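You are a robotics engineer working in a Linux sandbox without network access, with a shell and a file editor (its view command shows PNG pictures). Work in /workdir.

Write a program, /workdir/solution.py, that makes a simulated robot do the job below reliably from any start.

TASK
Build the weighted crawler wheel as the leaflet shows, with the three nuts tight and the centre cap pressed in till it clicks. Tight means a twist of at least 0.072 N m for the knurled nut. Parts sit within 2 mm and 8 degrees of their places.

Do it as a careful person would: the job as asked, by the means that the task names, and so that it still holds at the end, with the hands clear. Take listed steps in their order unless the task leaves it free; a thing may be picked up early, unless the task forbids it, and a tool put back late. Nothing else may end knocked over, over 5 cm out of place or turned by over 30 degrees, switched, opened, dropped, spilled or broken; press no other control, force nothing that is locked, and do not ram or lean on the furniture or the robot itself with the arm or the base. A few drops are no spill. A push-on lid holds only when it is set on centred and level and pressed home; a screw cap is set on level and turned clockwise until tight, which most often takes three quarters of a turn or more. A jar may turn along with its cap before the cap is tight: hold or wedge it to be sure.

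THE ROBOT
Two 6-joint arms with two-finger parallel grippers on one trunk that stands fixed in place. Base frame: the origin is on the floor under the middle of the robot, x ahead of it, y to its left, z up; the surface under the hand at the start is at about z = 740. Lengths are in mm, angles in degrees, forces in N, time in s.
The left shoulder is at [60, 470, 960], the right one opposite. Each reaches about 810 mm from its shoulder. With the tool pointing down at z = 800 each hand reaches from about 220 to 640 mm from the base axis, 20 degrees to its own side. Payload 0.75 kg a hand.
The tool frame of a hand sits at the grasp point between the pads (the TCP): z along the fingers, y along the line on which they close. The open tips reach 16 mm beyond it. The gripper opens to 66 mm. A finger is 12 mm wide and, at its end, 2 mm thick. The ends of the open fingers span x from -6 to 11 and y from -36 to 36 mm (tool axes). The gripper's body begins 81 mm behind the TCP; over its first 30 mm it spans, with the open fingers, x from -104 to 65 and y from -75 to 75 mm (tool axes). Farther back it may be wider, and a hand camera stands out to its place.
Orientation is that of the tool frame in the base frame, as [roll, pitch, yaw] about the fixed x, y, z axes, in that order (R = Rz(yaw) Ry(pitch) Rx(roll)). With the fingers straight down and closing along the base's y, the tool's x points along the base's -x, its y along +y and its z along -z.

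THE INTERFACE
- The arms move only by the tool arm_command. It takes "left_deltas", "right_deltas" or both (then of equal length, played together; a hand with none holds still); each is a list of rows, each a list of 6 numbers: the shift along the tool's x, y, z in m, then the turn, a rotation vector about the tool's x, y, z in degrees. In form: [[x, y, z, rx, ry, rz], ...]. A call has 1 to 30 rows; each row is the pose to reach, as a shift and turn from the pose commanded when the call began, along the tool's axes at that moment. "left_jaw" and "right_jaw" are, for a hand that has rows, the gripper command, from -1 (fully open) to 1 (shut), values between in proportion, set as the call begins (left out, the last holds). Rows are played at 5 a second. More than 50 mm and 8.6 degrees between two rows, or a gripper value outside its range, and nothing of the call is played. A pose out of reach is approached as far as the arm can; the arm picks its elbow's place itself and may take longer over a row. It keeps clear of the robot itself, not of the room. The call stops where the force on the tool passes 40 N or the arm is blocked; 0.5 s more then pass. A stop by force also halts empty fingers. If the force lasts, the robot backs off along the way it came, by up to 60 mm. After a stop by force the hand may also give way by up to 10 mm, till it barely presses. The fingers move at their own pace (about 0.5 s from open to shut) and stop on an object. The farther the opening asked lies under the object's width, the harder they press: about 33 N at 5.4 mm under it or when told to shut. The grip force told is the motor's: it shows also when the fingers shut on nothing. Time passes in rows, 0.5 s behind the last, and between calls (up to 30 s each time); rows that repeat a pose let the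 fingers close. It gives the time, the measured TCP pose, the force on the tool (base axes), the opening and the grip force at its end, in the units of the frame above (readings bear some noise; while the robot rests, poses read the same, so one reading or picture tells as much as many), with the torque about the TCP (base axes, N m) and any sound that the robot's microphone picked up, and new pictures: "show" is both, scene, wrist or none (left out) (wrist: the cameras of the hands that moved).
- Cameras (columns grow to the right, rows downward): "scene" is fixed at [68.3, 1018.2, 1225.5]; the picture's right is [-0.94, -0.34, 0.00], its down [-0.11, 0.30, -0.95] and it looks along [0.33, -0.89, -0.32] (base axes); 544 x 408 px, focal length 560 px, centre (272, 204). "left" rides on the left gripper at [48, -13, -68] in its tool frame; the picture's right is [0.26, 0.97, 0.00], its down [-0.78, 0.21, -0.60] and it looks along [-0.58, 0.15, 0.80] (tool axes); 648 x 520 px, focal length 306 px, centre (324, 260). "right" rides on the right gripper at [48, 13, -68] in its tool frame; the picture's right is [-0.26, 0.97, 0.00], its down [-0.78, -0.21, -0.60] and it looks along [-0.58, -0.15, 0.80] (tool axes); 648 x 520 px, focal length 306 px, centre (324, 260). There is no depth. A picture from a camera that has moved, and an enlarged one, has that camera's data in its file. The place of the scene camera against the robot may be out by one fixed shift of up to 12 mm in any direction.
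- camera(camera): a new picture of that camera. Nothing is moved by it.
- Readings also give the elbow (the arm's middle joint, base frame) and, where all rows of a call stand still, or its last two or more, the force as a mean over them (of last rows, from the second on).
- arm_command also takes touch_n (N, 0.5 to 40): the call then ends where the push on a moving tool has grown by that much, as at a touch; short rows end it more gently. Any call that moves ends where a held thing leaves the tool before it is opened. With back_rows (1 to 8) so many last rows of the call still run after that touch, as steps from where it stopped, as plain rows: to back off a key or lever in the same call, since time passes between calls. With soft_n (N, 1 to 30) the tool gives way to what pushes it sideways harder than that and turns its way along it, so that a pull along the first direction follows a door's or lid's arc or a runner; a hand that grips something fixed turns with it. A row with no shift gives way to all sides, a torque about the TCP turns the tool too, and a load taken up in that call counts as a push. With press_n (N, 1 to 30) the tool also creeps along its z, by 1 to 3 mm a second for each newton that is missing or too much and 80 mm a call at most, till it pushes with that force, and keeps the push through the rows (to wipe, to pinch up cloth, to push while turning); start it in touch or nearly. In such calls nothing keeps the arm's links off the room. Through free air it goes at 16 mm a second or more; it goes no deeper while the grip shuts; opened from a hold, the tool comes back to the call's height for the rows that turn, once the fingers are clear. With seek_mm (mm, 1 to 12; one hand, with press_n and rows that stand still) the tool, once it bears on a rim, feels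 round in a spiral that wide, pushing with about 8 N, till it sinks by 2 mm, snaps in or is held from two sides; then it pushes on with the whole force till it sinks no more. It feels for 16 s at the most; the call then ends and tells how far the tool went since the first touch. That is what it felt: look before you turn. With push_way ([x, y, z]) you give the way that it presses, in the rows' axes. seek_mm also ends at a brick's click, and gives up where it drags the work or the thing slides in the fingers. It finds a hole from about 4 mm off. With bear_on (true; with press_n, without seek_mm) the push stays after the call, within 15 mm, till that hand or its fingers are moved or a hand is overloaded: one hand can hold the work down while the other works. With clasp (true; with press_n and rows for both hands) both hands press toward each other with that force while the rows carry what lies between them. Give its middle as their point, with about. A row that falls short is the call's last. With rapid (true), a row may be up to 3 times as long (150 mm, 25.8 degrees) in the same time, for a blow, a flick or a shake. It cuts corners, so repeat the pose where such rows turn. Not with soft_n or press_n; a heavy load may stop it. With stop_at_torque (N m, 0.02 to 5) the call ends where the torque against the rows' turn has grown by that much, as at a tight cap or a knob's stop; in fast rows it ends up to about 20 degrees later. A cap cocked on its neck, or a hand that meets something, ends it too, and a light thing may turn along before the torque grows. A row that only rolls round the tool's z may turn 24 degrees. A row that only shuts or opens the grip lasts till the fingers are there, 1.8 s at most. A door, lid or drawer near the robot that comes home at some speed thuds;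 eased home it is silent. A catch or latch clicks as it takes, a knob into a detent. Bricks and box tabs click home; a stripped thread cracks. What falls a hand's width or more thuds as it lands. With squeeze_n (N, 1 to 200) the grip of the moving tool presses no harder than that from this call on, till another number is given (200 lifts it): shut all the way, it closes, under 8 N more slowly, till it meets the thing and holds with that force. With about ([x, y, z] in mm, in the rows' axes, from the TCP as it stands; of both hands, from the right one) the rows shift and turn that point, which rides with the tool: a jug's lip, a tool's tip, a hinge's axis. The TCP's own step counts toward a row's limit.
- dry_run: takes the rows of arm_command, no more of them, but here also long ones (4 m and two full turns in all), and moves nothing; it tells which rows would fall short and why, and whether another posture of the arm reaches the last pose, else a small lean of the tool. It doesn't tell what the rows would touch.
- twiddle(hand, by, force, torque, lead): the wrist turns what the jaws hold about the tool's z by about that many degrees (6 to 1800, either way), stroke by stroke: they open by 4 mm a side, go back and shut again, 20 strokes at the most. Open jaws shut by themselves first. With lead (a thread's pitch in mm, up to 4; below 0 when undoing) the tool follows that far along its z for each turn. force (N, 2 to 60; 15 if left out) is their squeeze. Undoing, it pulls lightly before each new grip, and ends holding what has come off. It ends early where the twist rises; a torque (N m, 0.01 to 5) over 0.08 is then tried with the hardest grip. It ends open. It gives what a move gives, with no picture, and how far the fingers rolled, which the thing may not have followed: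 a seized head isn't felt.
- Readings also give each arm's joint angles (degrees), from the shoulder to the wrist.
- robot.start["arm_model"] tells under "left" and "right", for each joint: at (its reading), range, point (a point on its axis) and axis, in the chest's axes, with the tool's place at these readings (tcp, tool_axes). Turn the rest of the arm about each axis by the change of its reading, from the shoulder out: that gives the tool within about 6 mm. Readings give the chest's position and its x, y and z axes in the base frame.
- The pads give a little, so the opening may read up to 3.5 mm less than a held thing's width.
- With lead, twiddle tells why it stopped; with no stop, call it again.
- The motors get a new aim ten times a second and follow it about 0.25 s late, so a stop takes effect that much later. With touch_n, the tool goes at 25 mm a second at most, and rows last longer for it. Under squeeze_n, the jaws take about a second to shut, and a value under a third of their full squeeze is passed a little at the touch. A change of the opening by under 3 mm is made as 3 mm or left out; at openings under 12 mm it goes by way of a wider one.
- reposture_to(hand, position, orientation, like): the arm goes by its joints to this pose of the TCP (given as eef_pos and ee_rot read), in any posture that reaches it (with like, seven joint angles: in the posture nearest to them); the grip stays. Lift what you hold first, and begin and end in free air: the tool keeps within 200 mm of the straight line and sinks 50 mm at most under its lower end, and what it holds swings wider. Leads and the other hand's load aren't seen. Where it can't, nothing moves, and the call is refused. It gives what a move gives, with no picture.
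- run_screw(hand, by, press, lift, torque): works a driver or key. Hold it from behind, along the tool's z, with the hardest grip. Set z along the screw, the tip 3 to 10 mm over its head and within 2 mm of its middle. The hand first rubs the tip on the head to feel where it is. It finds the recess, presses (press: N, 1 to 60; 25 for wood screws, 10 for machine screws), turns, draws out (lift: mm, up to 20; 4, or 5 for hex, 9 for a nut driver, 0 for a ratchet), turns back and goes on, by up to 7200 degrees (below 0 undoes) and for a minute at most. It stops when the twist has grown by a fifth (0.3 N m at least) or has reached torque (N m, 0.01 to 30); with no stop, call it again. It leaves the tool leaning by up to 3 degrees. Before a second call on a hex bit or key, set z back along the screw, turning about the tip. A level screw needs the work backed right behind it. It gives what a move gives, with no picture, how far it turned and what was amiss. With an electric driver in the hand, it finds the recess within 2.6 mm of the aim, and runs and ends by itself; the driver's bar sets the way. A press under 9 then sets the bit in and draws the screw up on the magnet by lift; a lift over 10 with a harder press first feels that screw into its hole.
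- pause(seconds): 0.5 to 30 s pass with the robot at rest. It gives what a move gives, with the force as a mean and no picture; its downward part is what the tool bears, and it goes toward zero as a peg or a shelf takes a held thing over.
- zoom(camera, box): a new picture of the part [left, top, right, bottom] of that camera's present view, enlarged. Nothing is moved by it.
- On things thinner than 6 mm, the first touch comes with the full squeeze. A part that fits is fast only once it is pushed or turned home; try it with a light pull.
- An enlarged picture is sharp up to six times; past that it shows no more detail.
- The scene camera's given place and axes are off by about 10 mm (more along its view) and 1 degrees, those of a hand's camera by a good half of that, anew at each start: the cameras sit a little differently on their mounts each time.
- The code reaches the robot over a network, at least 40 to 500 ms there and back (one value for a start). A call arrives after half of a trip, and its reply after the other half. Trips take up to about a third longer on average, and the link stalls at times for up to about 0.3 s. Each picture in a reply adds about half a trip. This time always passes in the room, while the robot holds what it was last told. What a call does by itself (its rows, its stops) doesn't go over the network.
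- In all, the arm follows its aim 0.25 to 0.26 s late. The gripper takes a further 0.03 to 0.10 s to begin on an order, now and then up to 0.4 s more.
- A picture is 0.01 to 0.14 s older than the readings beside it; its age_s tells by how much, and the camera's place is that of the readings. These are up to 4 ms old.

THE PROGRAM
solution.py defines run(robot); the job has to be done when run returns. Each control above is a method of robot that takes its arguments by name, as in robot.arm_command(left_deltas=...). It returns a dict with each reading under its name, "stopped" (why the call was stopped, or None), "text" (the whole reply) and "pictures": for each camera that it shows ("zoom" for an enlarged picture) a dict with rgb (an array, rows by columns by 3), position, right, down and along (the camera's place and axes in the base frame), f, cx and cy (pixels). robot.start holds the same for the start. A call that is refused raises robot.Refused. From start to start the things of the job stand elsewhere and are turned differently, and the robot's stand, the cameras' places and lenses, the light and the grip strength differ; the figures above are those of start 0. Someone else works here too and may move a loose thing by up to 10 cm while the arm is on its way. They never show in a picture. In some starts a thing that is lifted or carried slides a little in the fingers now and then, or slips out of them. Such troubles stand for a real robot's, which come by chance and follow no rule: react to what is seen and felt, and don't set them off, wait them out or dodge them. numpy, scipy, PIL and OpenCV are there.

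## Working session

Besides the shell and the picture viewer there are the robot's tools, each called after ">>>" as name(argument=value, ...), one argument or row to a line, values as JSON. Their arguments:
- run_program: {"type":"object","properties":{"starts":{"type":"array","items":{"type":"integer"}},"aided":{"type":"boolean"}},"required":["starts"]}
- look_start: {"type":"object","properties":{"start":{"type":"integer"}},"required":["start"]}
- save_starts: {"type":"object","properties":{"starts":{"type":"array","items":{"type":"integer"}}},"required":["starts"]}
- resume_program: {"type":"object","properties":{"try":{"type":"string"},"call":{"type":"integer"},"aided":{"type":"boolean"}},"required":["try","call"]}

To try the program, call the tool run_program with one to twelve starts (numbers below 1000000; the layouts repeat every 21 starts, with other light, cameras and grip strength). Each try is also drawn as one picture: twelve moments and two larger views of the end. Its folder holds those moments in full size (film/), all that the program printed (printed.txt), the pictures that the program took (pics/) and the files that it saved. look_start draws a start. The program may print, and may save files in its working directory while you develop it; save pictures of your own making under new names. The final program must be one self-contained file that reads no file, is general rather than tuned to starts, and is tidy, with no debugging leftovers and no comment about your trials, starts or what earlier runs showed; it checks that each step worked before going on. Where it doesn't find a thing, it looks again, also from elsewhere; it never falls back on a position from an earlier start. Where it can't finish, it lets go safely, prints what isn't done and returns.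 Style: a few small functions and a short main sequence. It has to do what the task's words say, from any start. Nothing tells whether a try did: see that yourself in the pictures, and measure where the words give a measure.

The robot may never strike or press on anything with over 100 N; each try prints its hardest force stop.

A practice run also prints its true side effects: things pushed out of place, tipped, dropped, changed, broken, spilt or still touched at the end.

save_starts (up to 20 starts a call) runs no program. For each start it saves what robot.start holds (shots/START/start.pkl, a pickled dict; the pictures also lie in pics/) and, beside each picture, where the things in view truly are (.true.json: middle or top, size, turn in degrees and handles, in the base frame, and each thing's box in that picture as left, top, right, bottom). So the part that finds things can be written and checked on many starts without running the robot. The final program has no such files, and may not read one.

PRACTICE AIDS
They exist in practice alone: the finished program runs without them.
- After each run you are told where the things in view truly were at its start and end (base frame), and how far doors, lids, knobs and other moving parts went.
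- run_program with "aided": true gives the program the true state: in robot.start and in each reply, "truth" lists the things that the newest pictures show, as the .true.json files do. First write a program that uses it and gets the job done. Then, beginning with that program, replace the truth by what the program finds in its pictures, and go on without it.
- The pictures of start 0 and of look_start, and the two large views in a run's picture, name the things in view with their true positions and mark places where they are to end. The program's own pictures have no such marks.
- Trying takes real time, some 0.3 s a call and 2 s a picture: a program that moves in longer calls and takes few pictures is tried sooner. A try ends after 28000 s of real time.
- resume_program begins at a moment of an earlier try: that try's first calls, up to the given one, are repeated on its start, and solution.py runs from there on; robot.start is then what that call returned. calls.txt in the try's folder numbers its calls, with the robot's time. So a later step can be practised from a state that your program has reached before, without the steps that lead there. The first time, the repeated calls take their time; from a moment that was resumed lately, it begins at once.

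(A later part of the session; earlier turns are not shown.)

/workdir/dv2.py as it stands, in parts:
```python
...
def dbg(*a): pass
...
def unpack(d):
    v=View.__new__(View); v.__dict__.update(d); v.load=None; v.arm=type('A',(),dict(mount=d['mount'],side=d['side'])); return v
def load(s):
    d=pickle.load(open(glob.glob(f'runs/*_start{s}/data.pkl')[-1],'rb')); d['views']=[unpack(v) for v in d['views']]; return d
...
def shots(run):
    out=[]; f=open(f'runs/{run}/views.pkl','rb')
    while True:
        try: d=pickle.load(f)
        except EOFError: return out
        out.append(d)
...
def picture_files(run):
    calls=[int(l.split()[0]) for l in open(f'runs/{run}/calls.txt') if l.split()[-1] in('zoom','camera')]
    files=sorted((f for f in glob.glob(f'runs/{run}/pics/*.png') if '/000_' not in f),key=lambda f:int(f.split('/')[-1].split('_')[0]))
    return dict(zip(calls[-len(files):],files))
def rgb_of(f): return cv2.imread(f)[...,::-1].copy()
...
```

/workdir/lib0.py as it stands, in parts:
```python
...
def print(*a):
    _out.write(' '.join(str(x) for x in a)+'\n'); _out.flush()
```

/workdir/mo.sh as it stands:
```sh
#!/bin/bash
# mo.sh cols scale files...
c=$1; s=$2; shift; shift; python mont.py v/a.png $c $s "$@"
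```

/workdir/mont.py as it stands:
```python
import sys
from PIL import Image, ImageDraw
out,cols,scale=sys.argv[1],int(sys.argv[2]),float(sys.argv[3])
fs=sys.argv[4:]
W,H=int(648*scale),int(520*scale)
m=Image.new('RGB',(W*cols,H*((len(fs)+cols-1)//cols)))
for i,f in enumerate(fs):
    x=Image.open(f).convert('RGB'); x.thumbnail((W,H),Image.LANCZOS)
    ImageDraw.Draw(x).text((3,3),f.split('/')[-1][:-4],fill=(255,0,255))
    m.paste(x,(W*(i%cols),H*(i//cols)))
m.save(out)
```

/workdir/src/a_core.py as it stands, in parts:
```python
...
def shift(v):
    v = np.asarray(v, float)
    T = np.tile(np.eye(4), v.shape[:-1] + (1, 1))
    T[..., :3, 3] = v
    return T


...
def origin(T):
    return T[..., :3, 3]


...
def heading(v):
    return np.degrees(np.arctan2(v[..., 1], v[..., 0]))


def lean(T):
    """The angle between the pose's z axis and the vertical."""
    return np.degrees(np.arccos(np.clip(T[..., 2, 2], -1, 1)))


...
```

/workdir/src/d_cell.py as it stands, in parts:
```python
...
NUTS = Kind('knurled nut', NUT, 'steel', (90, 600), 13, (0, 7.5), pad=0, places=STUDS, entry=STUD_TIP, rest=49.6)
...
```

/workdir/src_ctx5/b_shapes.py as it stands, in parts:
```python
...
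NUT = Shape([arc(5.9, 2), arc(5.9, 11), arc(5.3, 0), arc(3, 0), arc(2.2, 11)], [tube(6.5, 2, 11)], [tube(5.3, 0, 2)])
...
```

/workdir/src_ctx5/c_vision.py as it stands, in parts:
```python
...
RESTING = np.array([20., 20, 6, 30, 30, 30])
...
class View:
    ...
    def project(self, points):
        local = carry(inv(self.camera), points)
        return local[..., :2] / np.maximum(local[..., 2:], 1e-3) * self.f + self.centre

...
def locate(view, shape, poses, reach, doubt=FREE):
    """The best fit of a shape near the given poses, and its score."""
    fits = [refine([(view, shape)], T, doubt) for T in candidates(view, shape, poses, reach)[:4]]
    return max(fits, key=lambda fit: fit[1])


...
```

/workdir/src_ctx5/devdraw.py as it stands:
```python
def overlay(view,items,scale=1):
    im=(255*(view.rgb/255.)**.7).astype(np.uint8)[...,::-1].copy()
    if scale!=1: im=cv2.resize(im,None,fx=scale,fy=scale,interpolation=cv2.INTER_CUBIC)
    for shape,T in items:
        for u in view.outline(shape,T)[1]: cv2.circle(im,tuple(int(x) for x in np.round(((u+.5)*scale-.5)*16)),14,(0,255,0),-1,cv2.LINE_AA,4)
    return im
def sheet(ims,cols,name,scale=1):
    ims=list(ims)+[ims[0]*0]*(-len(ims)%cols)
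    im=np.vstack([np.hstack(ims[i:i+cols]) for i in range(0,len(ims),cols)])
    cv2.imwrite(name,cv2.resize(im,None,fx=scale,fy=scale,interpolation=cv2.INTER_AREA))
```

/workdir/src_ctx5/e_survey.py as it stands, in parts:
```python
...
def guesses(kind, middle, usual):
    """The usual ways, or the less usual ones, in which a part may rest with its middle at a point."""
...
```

```bash
cd /workdir && f(){ grep -E '^\[' runs/030_start$1/dbg.txt | awk -F'[][ ]' -v a=$2 -v b=$3 '$2>=a && $2<=b' | grep -vE "descend|opened|TROUBLE there" | sed -E 's/ [0-9]+s c[0-9]+\]/]/; s/Traceback.*//' | cut -c1-160; }; f 124 343 356; echo; f 124 626 690 | grep -v "grip for" ; echo; f 113 725 745 | grep -v "grip for"
```

```text
[343]    wheel 8 0.59 [331.9    7.42 740.37] 0.31 [0.86 0.69 0.4 ] [-0.34 -0.12  1.39]
[343]    sits bead ring 0.85 0.07 740.37 0.31 T [330.0, 7.0, 783.0] d2 tilt 0 yaw -149.0
[343]    SITS bead ring True
[344] ==== checkpoint s13 656.90
[344] grip for knurled nut right 100.82 direct False tilt 39.61 [ 61.26  41.79 101.26 -66.55  42.8  -59.84]
[347]    observe knurled nut right 0.77 0.77 [ 405.74 -123.51  734.58] [  1.58  -2.18 -10.02] 88.87 T [402.0, -122.0, 746.0] d12 tilt 90 yaw 82.0
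[347] grip for knurled nut right 269.95 direct False tilt 15.04 [ 51.09  41.6   91.41 -20.87  41.29 -18.47]
[349]    observe knurled nut right 0.60 0.60 [ 406.37 -118.76  731.69] [ 0.63  4.75 -2.89] 93.80 T [402.0, -122.0, 746.0] d15 tilt 90 yaw 82.0
[349] grip for knurled nut right 105.87 direct False tilt 38.80 [ 61.28  44.34  98.39 -63.96  43.84 -60.07]
[351]    observe knurled nut right 0.68 0.68 [ 406.03 -122.64  732.55] [-0.34 -3.87  0.86] 96.27 T [402.0, -122.0, 746.0] d14 tilt 90 yaw 82.0
[351] grip for knurled nut right 270.88 direct False tilt 14.98 [ 50.46  41.02  93.25 -20.29  38.75 -23.12]
[353]    observe knurled nut right 0.59 0.70 [ 408.37 -115.83  729.97] [ 2.34  6.8  -2.59] 71.81 T [402.0, -122.0, 746.0] d18 tilt 90 yaw 82.0
[353] grip for knurled nut right 111.65 direct False tilt 21.45 [ 54.21  54.51  67.28 -21.98  70.86 -13.73]
[355]    observe knurled nut right 0.63 0.63 [ 407.18 -122.81  724.89] [-1.19 -6.98 -5.07] 94.40 T [402.0, -122.0, 746.0] d22 tilt 90 yaw 82.0
[355] grip for knurled nut right 269.65 direct False tilt 15.62 [ 49.54  41.    95.49 -19.27  33.71 -23.93]
[355] !!!! TROUBLE the knurled nut is not where it was 

[629]    observe knurled nut right 0.76 0.76 [ 403.24 -126.14  745.18] [-0.04 -1.54 -3.32] 94.25 T [402.0, -122.0, 746.0] d4 tilt 90 yaw 82.0
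[630]    observe knurled nut right 0.60 -0.60 [445.76 141.62 749.36] [-3.82 13.17  0.86] 104.48 T [356.0, 18.0, 791.0] d158 tilt 0 yaw 48.0
[631]    observe knurled nut right 0.61 -0.71 [451.37 191.56 745.95] [ 1.8  16.32 -2.55] 139.89 T [356.0, 18.0, 791.0] d203 tilt 0 yaw 48.0
[632]    observe knurled nut right 0.51 -0.51 [496.29 134.01 752.87] [-0.31  5.35  4.37] 3.46 T [356.0, 18.0, 791.0] d186 tilt 0 yaw 48.0
[633]    observe knurled nut right 0.54 -0.71 [497.14 190.7  746.91] [-0.27 15.54 -1.59] 140.08 T [356.0, 18.0, 791.0] d227 tilt 0 yaw 48.0
[635]    observe knurled nut right 0.63 0.63 [ 405.95 -122.09  734.35] [  2.72   4.04 -10.83] 88.71 T [402.0, -122.0, 746.0] d12 tilt 90 yaw 82.0
[637]    observe knurled nut right 0.61 0.61 [ 406.01 -119.72  736.44] [0.05 2.37 2.09] 81.67 T [402.0, -122.0, 746.0] d11 tilt 90 yaw 82.0
[639]    observe knurled nut right 0.63 0.63 [ 404.02 -121.04  739.26] [-1.99 -1.31  2.83] 81.05 T [402.0, -122.0, 746.0] d7 tilt 90 yaw 82.0
[641]    observe knurled nut right 0.79 0.79 [ 403.44 -121.26  744.65] [-0.58 -0.23  5.38] 90.22 T [402.0, -122.0, 746.0] d2 tilt 90 yaw 82.0
[643]    observe knurled nut right 0.62 0.62 [ 405.31 -122.34  734.37] [  1.87  -1.08 -10.27] 89.06 T [402.0, -122.0, 746.0] d12 tilt 90 yaw 82.0
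[643] !!!! TROUBLE the knurled nut is not where it was 
[645]    wheel 30 0.81 [343.25   2.4  736.4 ] 0.39 [-0.06  3.9  -4.11] [ 0.36  0.18 -0.11]
[648]    observe knurled nut right 0.67 -0.67 [ 403.6  -126.05  743.54] [ 0.62 -1.2  -4.96] 95.96 T [402.0, -122.0, 746.0] d5 tilt 90 yaw 82.0
[649]    observe knurled nut right 0.72 -0.72 [444.65 143.96 746.33] [-4.93 15.51 -2.17] 75.56 T [356.0, 18.0, 791.0] d160 tilt 0 yaw 48.0
[650]    observe knurled nut right 0.62 -0.71 [451.25 190.3  746.66] [ 2.53 15.44 -1.84] 139.81 T [356.0, 18.0, 791.0] d202 tilt 0 yaw 48.0
[651]    observe knurled nut right 0.53 -0.53 [495.17 130.96 755.25] [-1.84  2.3   6.75] 2.92 T [356.0, 18.0, 791.0] d183 tilt 0 yaw 48.0
[652]    observe knurled nut right 0.60 -0.60 [490.26 184.44 753.46] [-6.07  9.18  4.96] 72.14 T [356.0, 18.0, 791.0] d217 tilt 0 yaw 48.0
[655]    observe knurled nut right 0.81 0.81 [ 402.98 -121.36  741.09] [-1.    2.8  -7.41] 89.64 T [402.0, -122.0, 746.0] d5 tilt 90 yaw 82.0
[657]    observe knurled nut right 0.94 -0.94 [ 404.03 -121.91  745.82] [ 1.05 -0.55  4.74] 90.07 T [402.0, -122.0, 746.0] d2 tilt 90 yaw 82.0
[659]    observe knurled nut right 0.92 -0.92 [ 403.7  -121.83  746.04] [ 0.72 -0.47  4.95] 90.00 T [402.0, -122.0, 746.0] d2 tilt 90 yaw 82.0
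[659] !!!! TROUBLE the knurled nut is not where it was 
[662]    wheel 30 0.79 [342.89   0.87 738.97] 0.67 [-0.36 -1.53  2.57] [0.33 0.12 0.03]
[666]    observe knurled nut right 0.93 0.93 [ 403.98 -122.63  744.54] [ 0.67  0.07 -3.96] 89.42 T [402.0, -122.0, 746.0] d3 tilt 90 yaw 82.0
[667]    observe knurled nut right 0.39 -0.39 [443.69 136.52 751.04] [-3.54  9.36  2.54] 89.50 T [356.0, 18.0, 791.0] d153 tilt 0 yaw 48.0
[670]    observe knurled nut right 0.67 0.67 [ 403.89 -123.45  743.73] [-0.09 -0.82 -0.81] 92.01 T [402.0, -122.0, 746.0] d3 tilt 90 yaw 82.0
[672]    observe knurled nut right 0.59 0.59 [ 404.14 -120.96  741.58] [ 0.26  2.5  -2.15] 94.71 T [402.0, -122.0, 746.0] d5 tilt 90 yaw 82.0
[678]    shut 10.50
[679] put [ 335.52 -139.78  746.5 ] 90.00 [50.51 36.46 96.32 -1.45 52.93 -1.71]
[681]    grip 0.58 10.50 [-7.62 -0.25 16.46] [-4.51 -0.41 -1.34] [-0.05 -9.31  0.39]
[682]    down [-1.02 -0.7  -3.3 ]
[686]    observe knurled nut right 0.73 0.73 [ 327.04 -149.13  745.56] [-3.95 -4.42  2.34] 91.60 T [326.0, -148.0, 746.0] d2 tilt 90 yaw 49.0
[688]    observe knurled nut right 0.91 0.91 [ 328.42 -147.74  746.  ] [1.38 1.39 0.45] 89.85 T [326.0, -148.0, 746.0] d2 tilt 90 yaw 49.0

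[727]    observe centre cap left 0.83 0.83 [260.87 181.25 752.02] [0.94 0.46 0.36] 0.04 T [260.0, 184.0, 751.0] d3 tilt 0 yaw -57.0
[729]    observe centre cap left 0.95 0.95 [260.22 182.55 751.74] [-0.65  1.3  -0.28] 0.23 T [260.0, 184.0, 751.0] d2 tilt 0 yaw -57.0
[731]    observe centre cap left 0.86 0.86 [260.8  181.16 751.92] [ 0.58 -1.39  0.18] 0.03 T [260.0, 184.0, 751.0] d3 tilt 0 yaw -57.0
[733]    observe centre cap left 0.95 0.95 [260.07 182.54 751.87] [-0.73  1.38 -0.06] 0.21 T [260.0, 184.0, 751.0] d2 tilt 0 yaw -57.0
[735]    observe centre cap left 0.84 0.84 [260.89 181.11 752.05] [ 0.82 -1.43  0.19] 0.05 T [260.0, 184.0, 751.0] d3 tilt 0 yaw -57.0
[735] !!!! TROUBLE the centre cap is not where it was 
[737]    wheel 30 0.86 [331.29  15.01 738.64] 0.36 [-0.29  3.13 -2.39] [1.08 0.62 0.16]
[744]    observe centre cap left 0.47 -0.47 [499.17 592.39 752.1 ] [ 1.05  4.67 -1.9 ] 88.72 T [260.0, 184.0, 751.0] d473 tilt 0 yaw -57.0
```

```bash
cd /workdir && f(){ grep -E '^\[' runs/030_start$1/dbg.txt | awk -F'[][ ]' -v a=$2 -v b=$3 '$2>=a && $2<=b' | grep -vE "descend|opened|TROUBLE there" | sed -E 's/ [0-9]+s c[0-9]+\]/]/; s/Traceback.*//' | cut -c1-160; }; grep -E "observe brass" runs/030_start122/dbg.txt | awk -F'[][ ]' '$2<400' | grep -E "\[4[67][0-9]\.[0-9]* +3[67]" | cut -c1-150; f 122 362 385 | grep -v "grip for"; echo; f 122 436 450; echo; f 120 110 125
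```

```text
[82 146s c8]    observe brass slug left 0.77 0.77 [474.38 361.26 745.27] [ 1.1  -1.7  -9.73] 93.08 T [468.0, 368.0, 745.0] d9 tilt 90 yaw 180.0
[246 515s c24]    observe brass slug left 0.82 0.82 [476.12 361.51 747.31] [1.74 0.25 2.04] 89.48 T [468.0, 368.0, 745.0] d11 tilt 90 yaw 180.0
[249 525s c24]    observe brass slug left 0.89 0.89 [475.15 361.35 748.47] [-0.97 -0.16  1.16] 90.67 T [468.0, 368.0, 745.0] d10 tilt 90 yaw 180.0
[367] !!!! TROUBLE no brass slug is to be seen 
[370]    wheel 30 0.82 [336.37  -0.44 740.34] 0.72 [-1.08 -0.15  0.53] [-0.98  0.11 -0.16]

[436]    observe tyre right 0.75 0.75 [ 577.32 -231.14  766.71] [-0.4   0.85  1.78] 0.34 T [574.0, -226.0, 768.0] d6 tilt 0 yaw -90.0
[436] grip for tyre right -37.36 direct True tilt 0.00 [ 21.73  60.95  41.67  -1.82  78.04 157.04]
[441]    shut 31.70
[442]    # arm_command stopped in row 7 (right hand): the held thing left the tool; the commanded pose is now the measured one ['stopped in row 7 (right hand): 
[442] !!!! TROUBLE the right arm was stopped (stopped in row 7 (right hand): the held thing left the tool; the commanded pose is now the measured one) 
[444]    observe tyre right 0.75 0.75 [ 584.33 -240.37  765.74] [ 8.03 -9.48 -0.26] 0.55 T [581.0, -235.0, 768.0] d7 tilt 0 yaw -90.0
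[449]    wheel 30 0.82 [337.05  -0.05 738.74] 0.61 [-0.79  0.48 -0.86] [-0.16  0.06  0.18]
[449] grip for tyre right -41.96 direct True tilt 0.00 [29.28 57.7  48.33 -1.82 74.63 -0.44]

[111]    observe barrel right 0.91 0.91 [535.57 -39.1  766.22] [0.4  1.03 0.72] 0.13 T [530.0, -42.0, 765.0] d6 tilt 0 yaw -82.0
[111] grip for barrel right -31.45 direct True tilt 20.00 [42.69 60.56 48.93 -3.16 52.99  5.67]
[114]    shut 54.30
[115]    # arm_command stopped in row 8 (right hand): the held thing left the tool; the commanded pose is now the measured one ['stopped in row 8 (right hand): 
[115] !!!! TROUBLE the right arm was stopped (stopped in row 8 (right hand): the held thing left the tool; the commanded pose is now the measured one) 
[119]    wheel 30 0.93 [534.61 -41.29 740.72] 0.21 [-1.49 -3.08  0.72] [-0.12  0.16  8.82]
[119] grip for barrel right -31.78 direct True tilt 19.82 [ 38.73  60.94  48.63  11.01  56.21 144.46]
[122]    observe barrel right 0.78 0.78 [535.95 -40.   767.45] [1.27 1.23 1.24] 0.54 T [530.0, -43.0, 765.0] d7 tilt 0 yaw -81.0
[122] grip for barrel right -34.74 direct True tilt 20.00 [ 38.74  61.16  47.99  11.    56.43 144.5 ]
```

```bash
cd /workdir && cd runs/030_start124 && L=$(ls o_0347* o_0349* o_0351* o_0353* o_0629* o_0641* o_0643* o_0657* o_0666* o_0670* o_0681* o_0649*) && cd ../.. && ./mo.sh 4 .48 $(for f in $L; do echo runs/030_start124/$f; done)
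```

```text
(no output)
```

View /workdir/v/a.png

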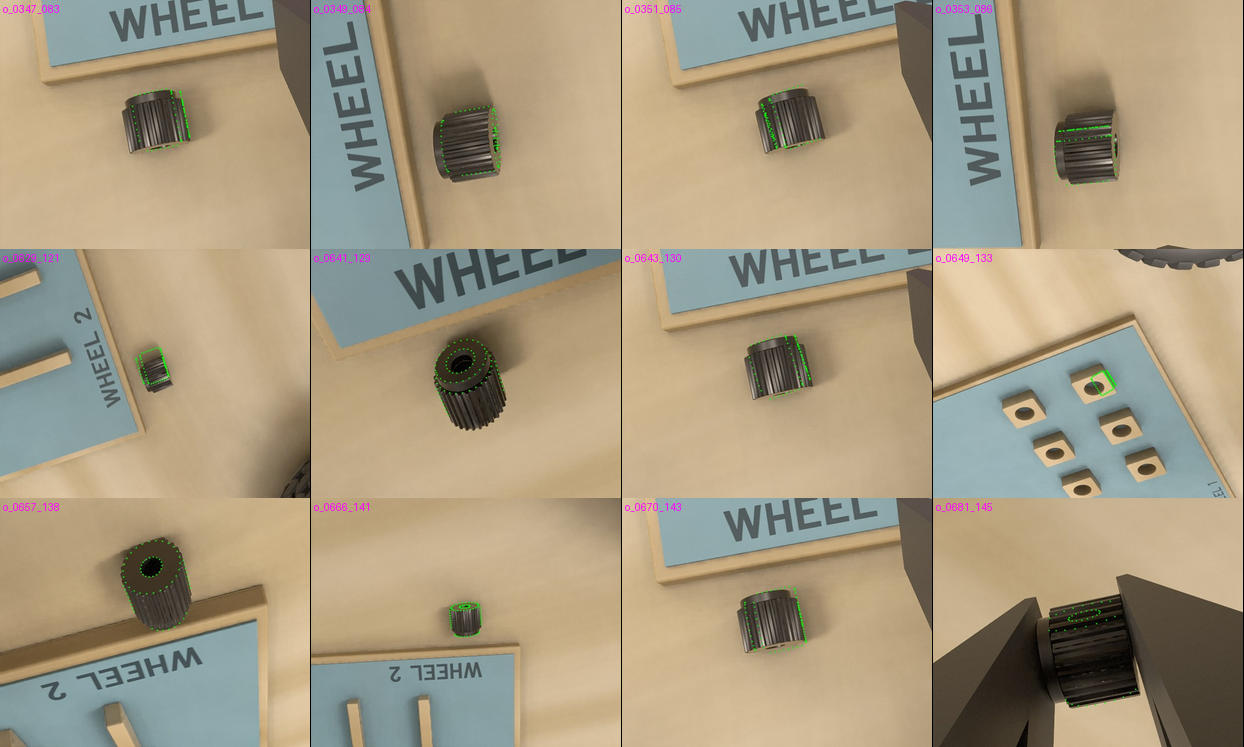

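```bash
cd /workdir && cat > q16.py <<'E'
exec(open('dv2.py').read())
import re,sys
rows=[]
for run in sorted(glob.glob('runs/030_start*')+glob.glob('runs/029_start*')):
    run=run[5:]; F=picture_files(run); S={d['n']:d for d in shots(run) if d['items'][0][0]=='NUT'}
    for l in open(f'runs/{run}/dbg.txt'):
        m=re.match(r'\[(\d+) .*observe knurled nut (\w+) (\S+) (\S+) \[(.*?)\] \[(.*?)\] (\S+) T \[(.*?)\] d(\d+) tilt (\S+)',l)
        if m and int(m[1]) in S:
            n=int(m[1]); mid=np.array(m[5].split(),float); prev=mid-np.array(m[6].split(),float); tr=np.array(m[8].split(','),float)
            rows.append(dict(run=run,n=n,f=F[n],d=S[n],prev=prev,truth=tr,dist=int(m[9]),tilt=float(m[10]),old=float(m[4]),oldlean=float(m[7]),oldmid=mid))
pickle.dump(rows,open('nutrows.pkl','wb'))
print(len(rows),sum(r['dist']<25 for r in rows),sum(r['dist']<25 and r['tilt']>45 for r in rows))
E
python q16.py
cat > q17.py <<'E'
exec(open('dv2.py').read())
import sys
rows=pickle.load(open('nutrows.pkl','rb'))
def smooth(view,point,mm):
    k=2*int(mm/2*view.f/norm(point-origin(view.camera)))+1
    view.rgb=cv2.morphologyEx(view.rgb,cv2.MORPH_OPEN,cv2.getStructuringElement(cv2.MORPH_ELLIPSE,(k,k)))
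for mm in map(float,sys.argv[1:]):
    R=[];ims=[]
    for r in rows:
        if r['dist']>=25 and abs(r['old'])<.62: continue
        if r['dist']<25 and r['tilt']<45 and r['n']%3: continue
        v=unpack(r['d']); v.rgb=rgb_of(r['f']); mid=r['prev'].copy(); mid[2]=np.clip(mid[2],744,762)
        if mm: smooth(v,mid,mm)
        T,s=locate(v,NUT,guesses(NUTS,mid,True),14,RESTING); m=origin(T@shift(NUT.middle))
        R.append((r['dist']<25,r['tilt'],s,m[2]-r['truth'][2],lean(T)-r['tilt'],heading(T[:,2])))
        if r['dist']<25 and r['tilt']>45: 
            u=v.project(m[None])[0].astype(int); h=int(14*v.f/norm(m-origin(v.camera))); im=np.pad(overlay(v,[(NUT,T)]),((h,h),(h,h),(0,0)))[u[1]:u[1]+2*h,u[0]:u[0]+2*h]
            im=cv2.resize(im,(130,130),interpolation=cv2.INTER_AREA); cv2.putText(im,'%s %.2f %d %d'%(r['run'][-3:],s,m[2]-r['truth'][2],heading(T[:,2])),(1,10),0,.36,(255,0,255)); ims.append(im)
    R=np.array(R)
    for name,k in (('lying',(R[:,0]>0)&(R[:,1]>45)),('standing',(R[:,0]>0)&(R[:,1]<45))):
        print(mm,name,k.sum(),'score',np.percentile(R[k,2],[0,5,25,50]),'|dz|',np.percentile(abs(R[k,3]),[50,75,90,100]),'|dlean|',np.percentile(abs(R[k,4]),[50,90,100]))
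    print(mm,'false',(R[:,0]==0).sum(),np.sort(R[R[:,0]==0,2])[-8:])
    sheet(ims[:70],10,'v/a.png')
E
time python q17.py 0 2.5 1.6
```

```text
318 142 48
0.0 lying 48 score [0.56 0.62 0.73 0.85] |dz| [ 0.57  2.05  5.72 11.43] |dlean| [0.47 3.61 5.22]
0.0 standing 33 score [0.54 0.7  0.83 0.87] |dz| [0.74 1.49 2.91 5.53] |dlean| [ 2.27  9.39 16.81]
0.0 false 67 [0.68 0.7  0.71 0.71 0.72 0.72 0.73 0.76]
2.5 lying 48 score [0.61 0.68 0.75 0.78] |dz| [ 0.28  1.69  3.43 10.89] |dlean| [ 0.64  3.53 13.3 ]
2.5 standing 33 score [0.59 0.65 0.74 0.8 ] |dz| [ 0.74  2.63  4.74 10.24] |dlean| [ 7.15  9.88 93.05]
2.5 false 67 [0.63 0.64 0.67 0.68 0.69 0.71 0.73 0.74]
1.6 lying 48 score [0.58 0.63 0.76 0.8 ] |dz| [ 0.26  1.79  3.95 17.78] |dlean| [0.64 5.36 8.52]
1.6 standing 33 score [0.54 0.69 0.74 0.8 ] |dz| [0.66 2.54 3.99 5.83] |dlean| [ 6.22 10.78 88.24]
1.6 false 67 [0.64 0.64 0.65 0.67 0.71 0.71 0.73 0.75]
real	1m18.667s
user	1m18.154s
sys	0m0.226s
```

View /workdir/v/a.png

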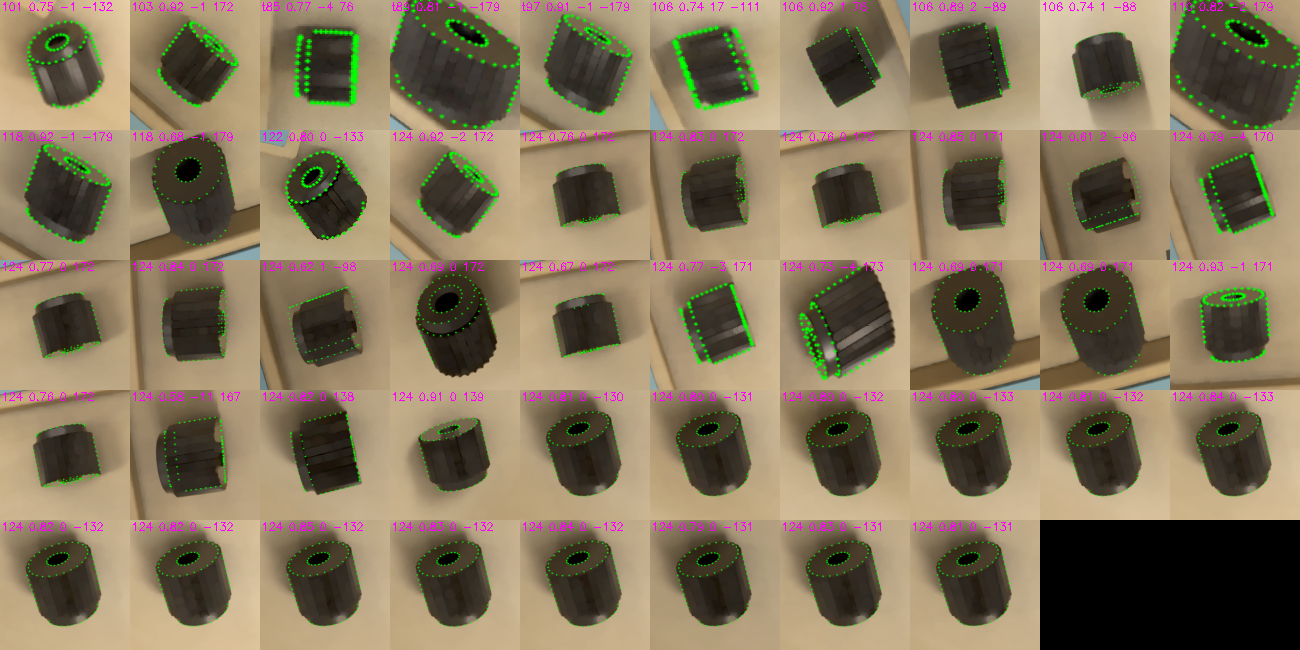

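```bash
cd /workdir && ls && wc -l src/*.py
```

```text
__pycache__
an1.py
an2.py
an3.py
an4.py
an5.py
an6.py
an7.py
an8.py
barrelobs.pkl
ctl.pkl
dv.py
dv2.py
ed.py
exp1.py
f0.py
f1.py
f2.py
fingerfit.pkl
fingerpics.pkl
h_nuts_old.py
kin.py
lib0.py
m1.py
m2.py
m3.py
meas.py
mk.sh
mo.sh
mont.py
nutrows.pkl
o1.py
o2.py
o3.py
o4.py
o5.py
off.py
off2.py
pics
q1.py
q10.py
q11.py
q12.py
q13.py
q14.py
q15.py
q16.py
q17.py
q2.py
q3.py
q4.py
q5.py
q6.py
q7.py
q8.py
q9.py
rf.py
rf2.py
rows.pkl
runs
s0.py
shots
solution.py
src
src_ctx4
src_ctx5
src_old
st1.py
st2.py
start0
surveypics.pkl
t1.py
t2.py
t3.py
t4.py
t5.py
t6.py
tab.py
tones.pkl
v
  271 src/a_core.py
  152 src/b_shapes.py
  151 src/c_vision.py
  240 src/d_cell.py
   54 src/dev.py
   11 src/devdraw.py
  196 src/e_survey.py
  195 src/f_handle.py
  138 src/g_build.py
  142 src/h_nuts.py
   72 src/i_main.py
 1622 total
```

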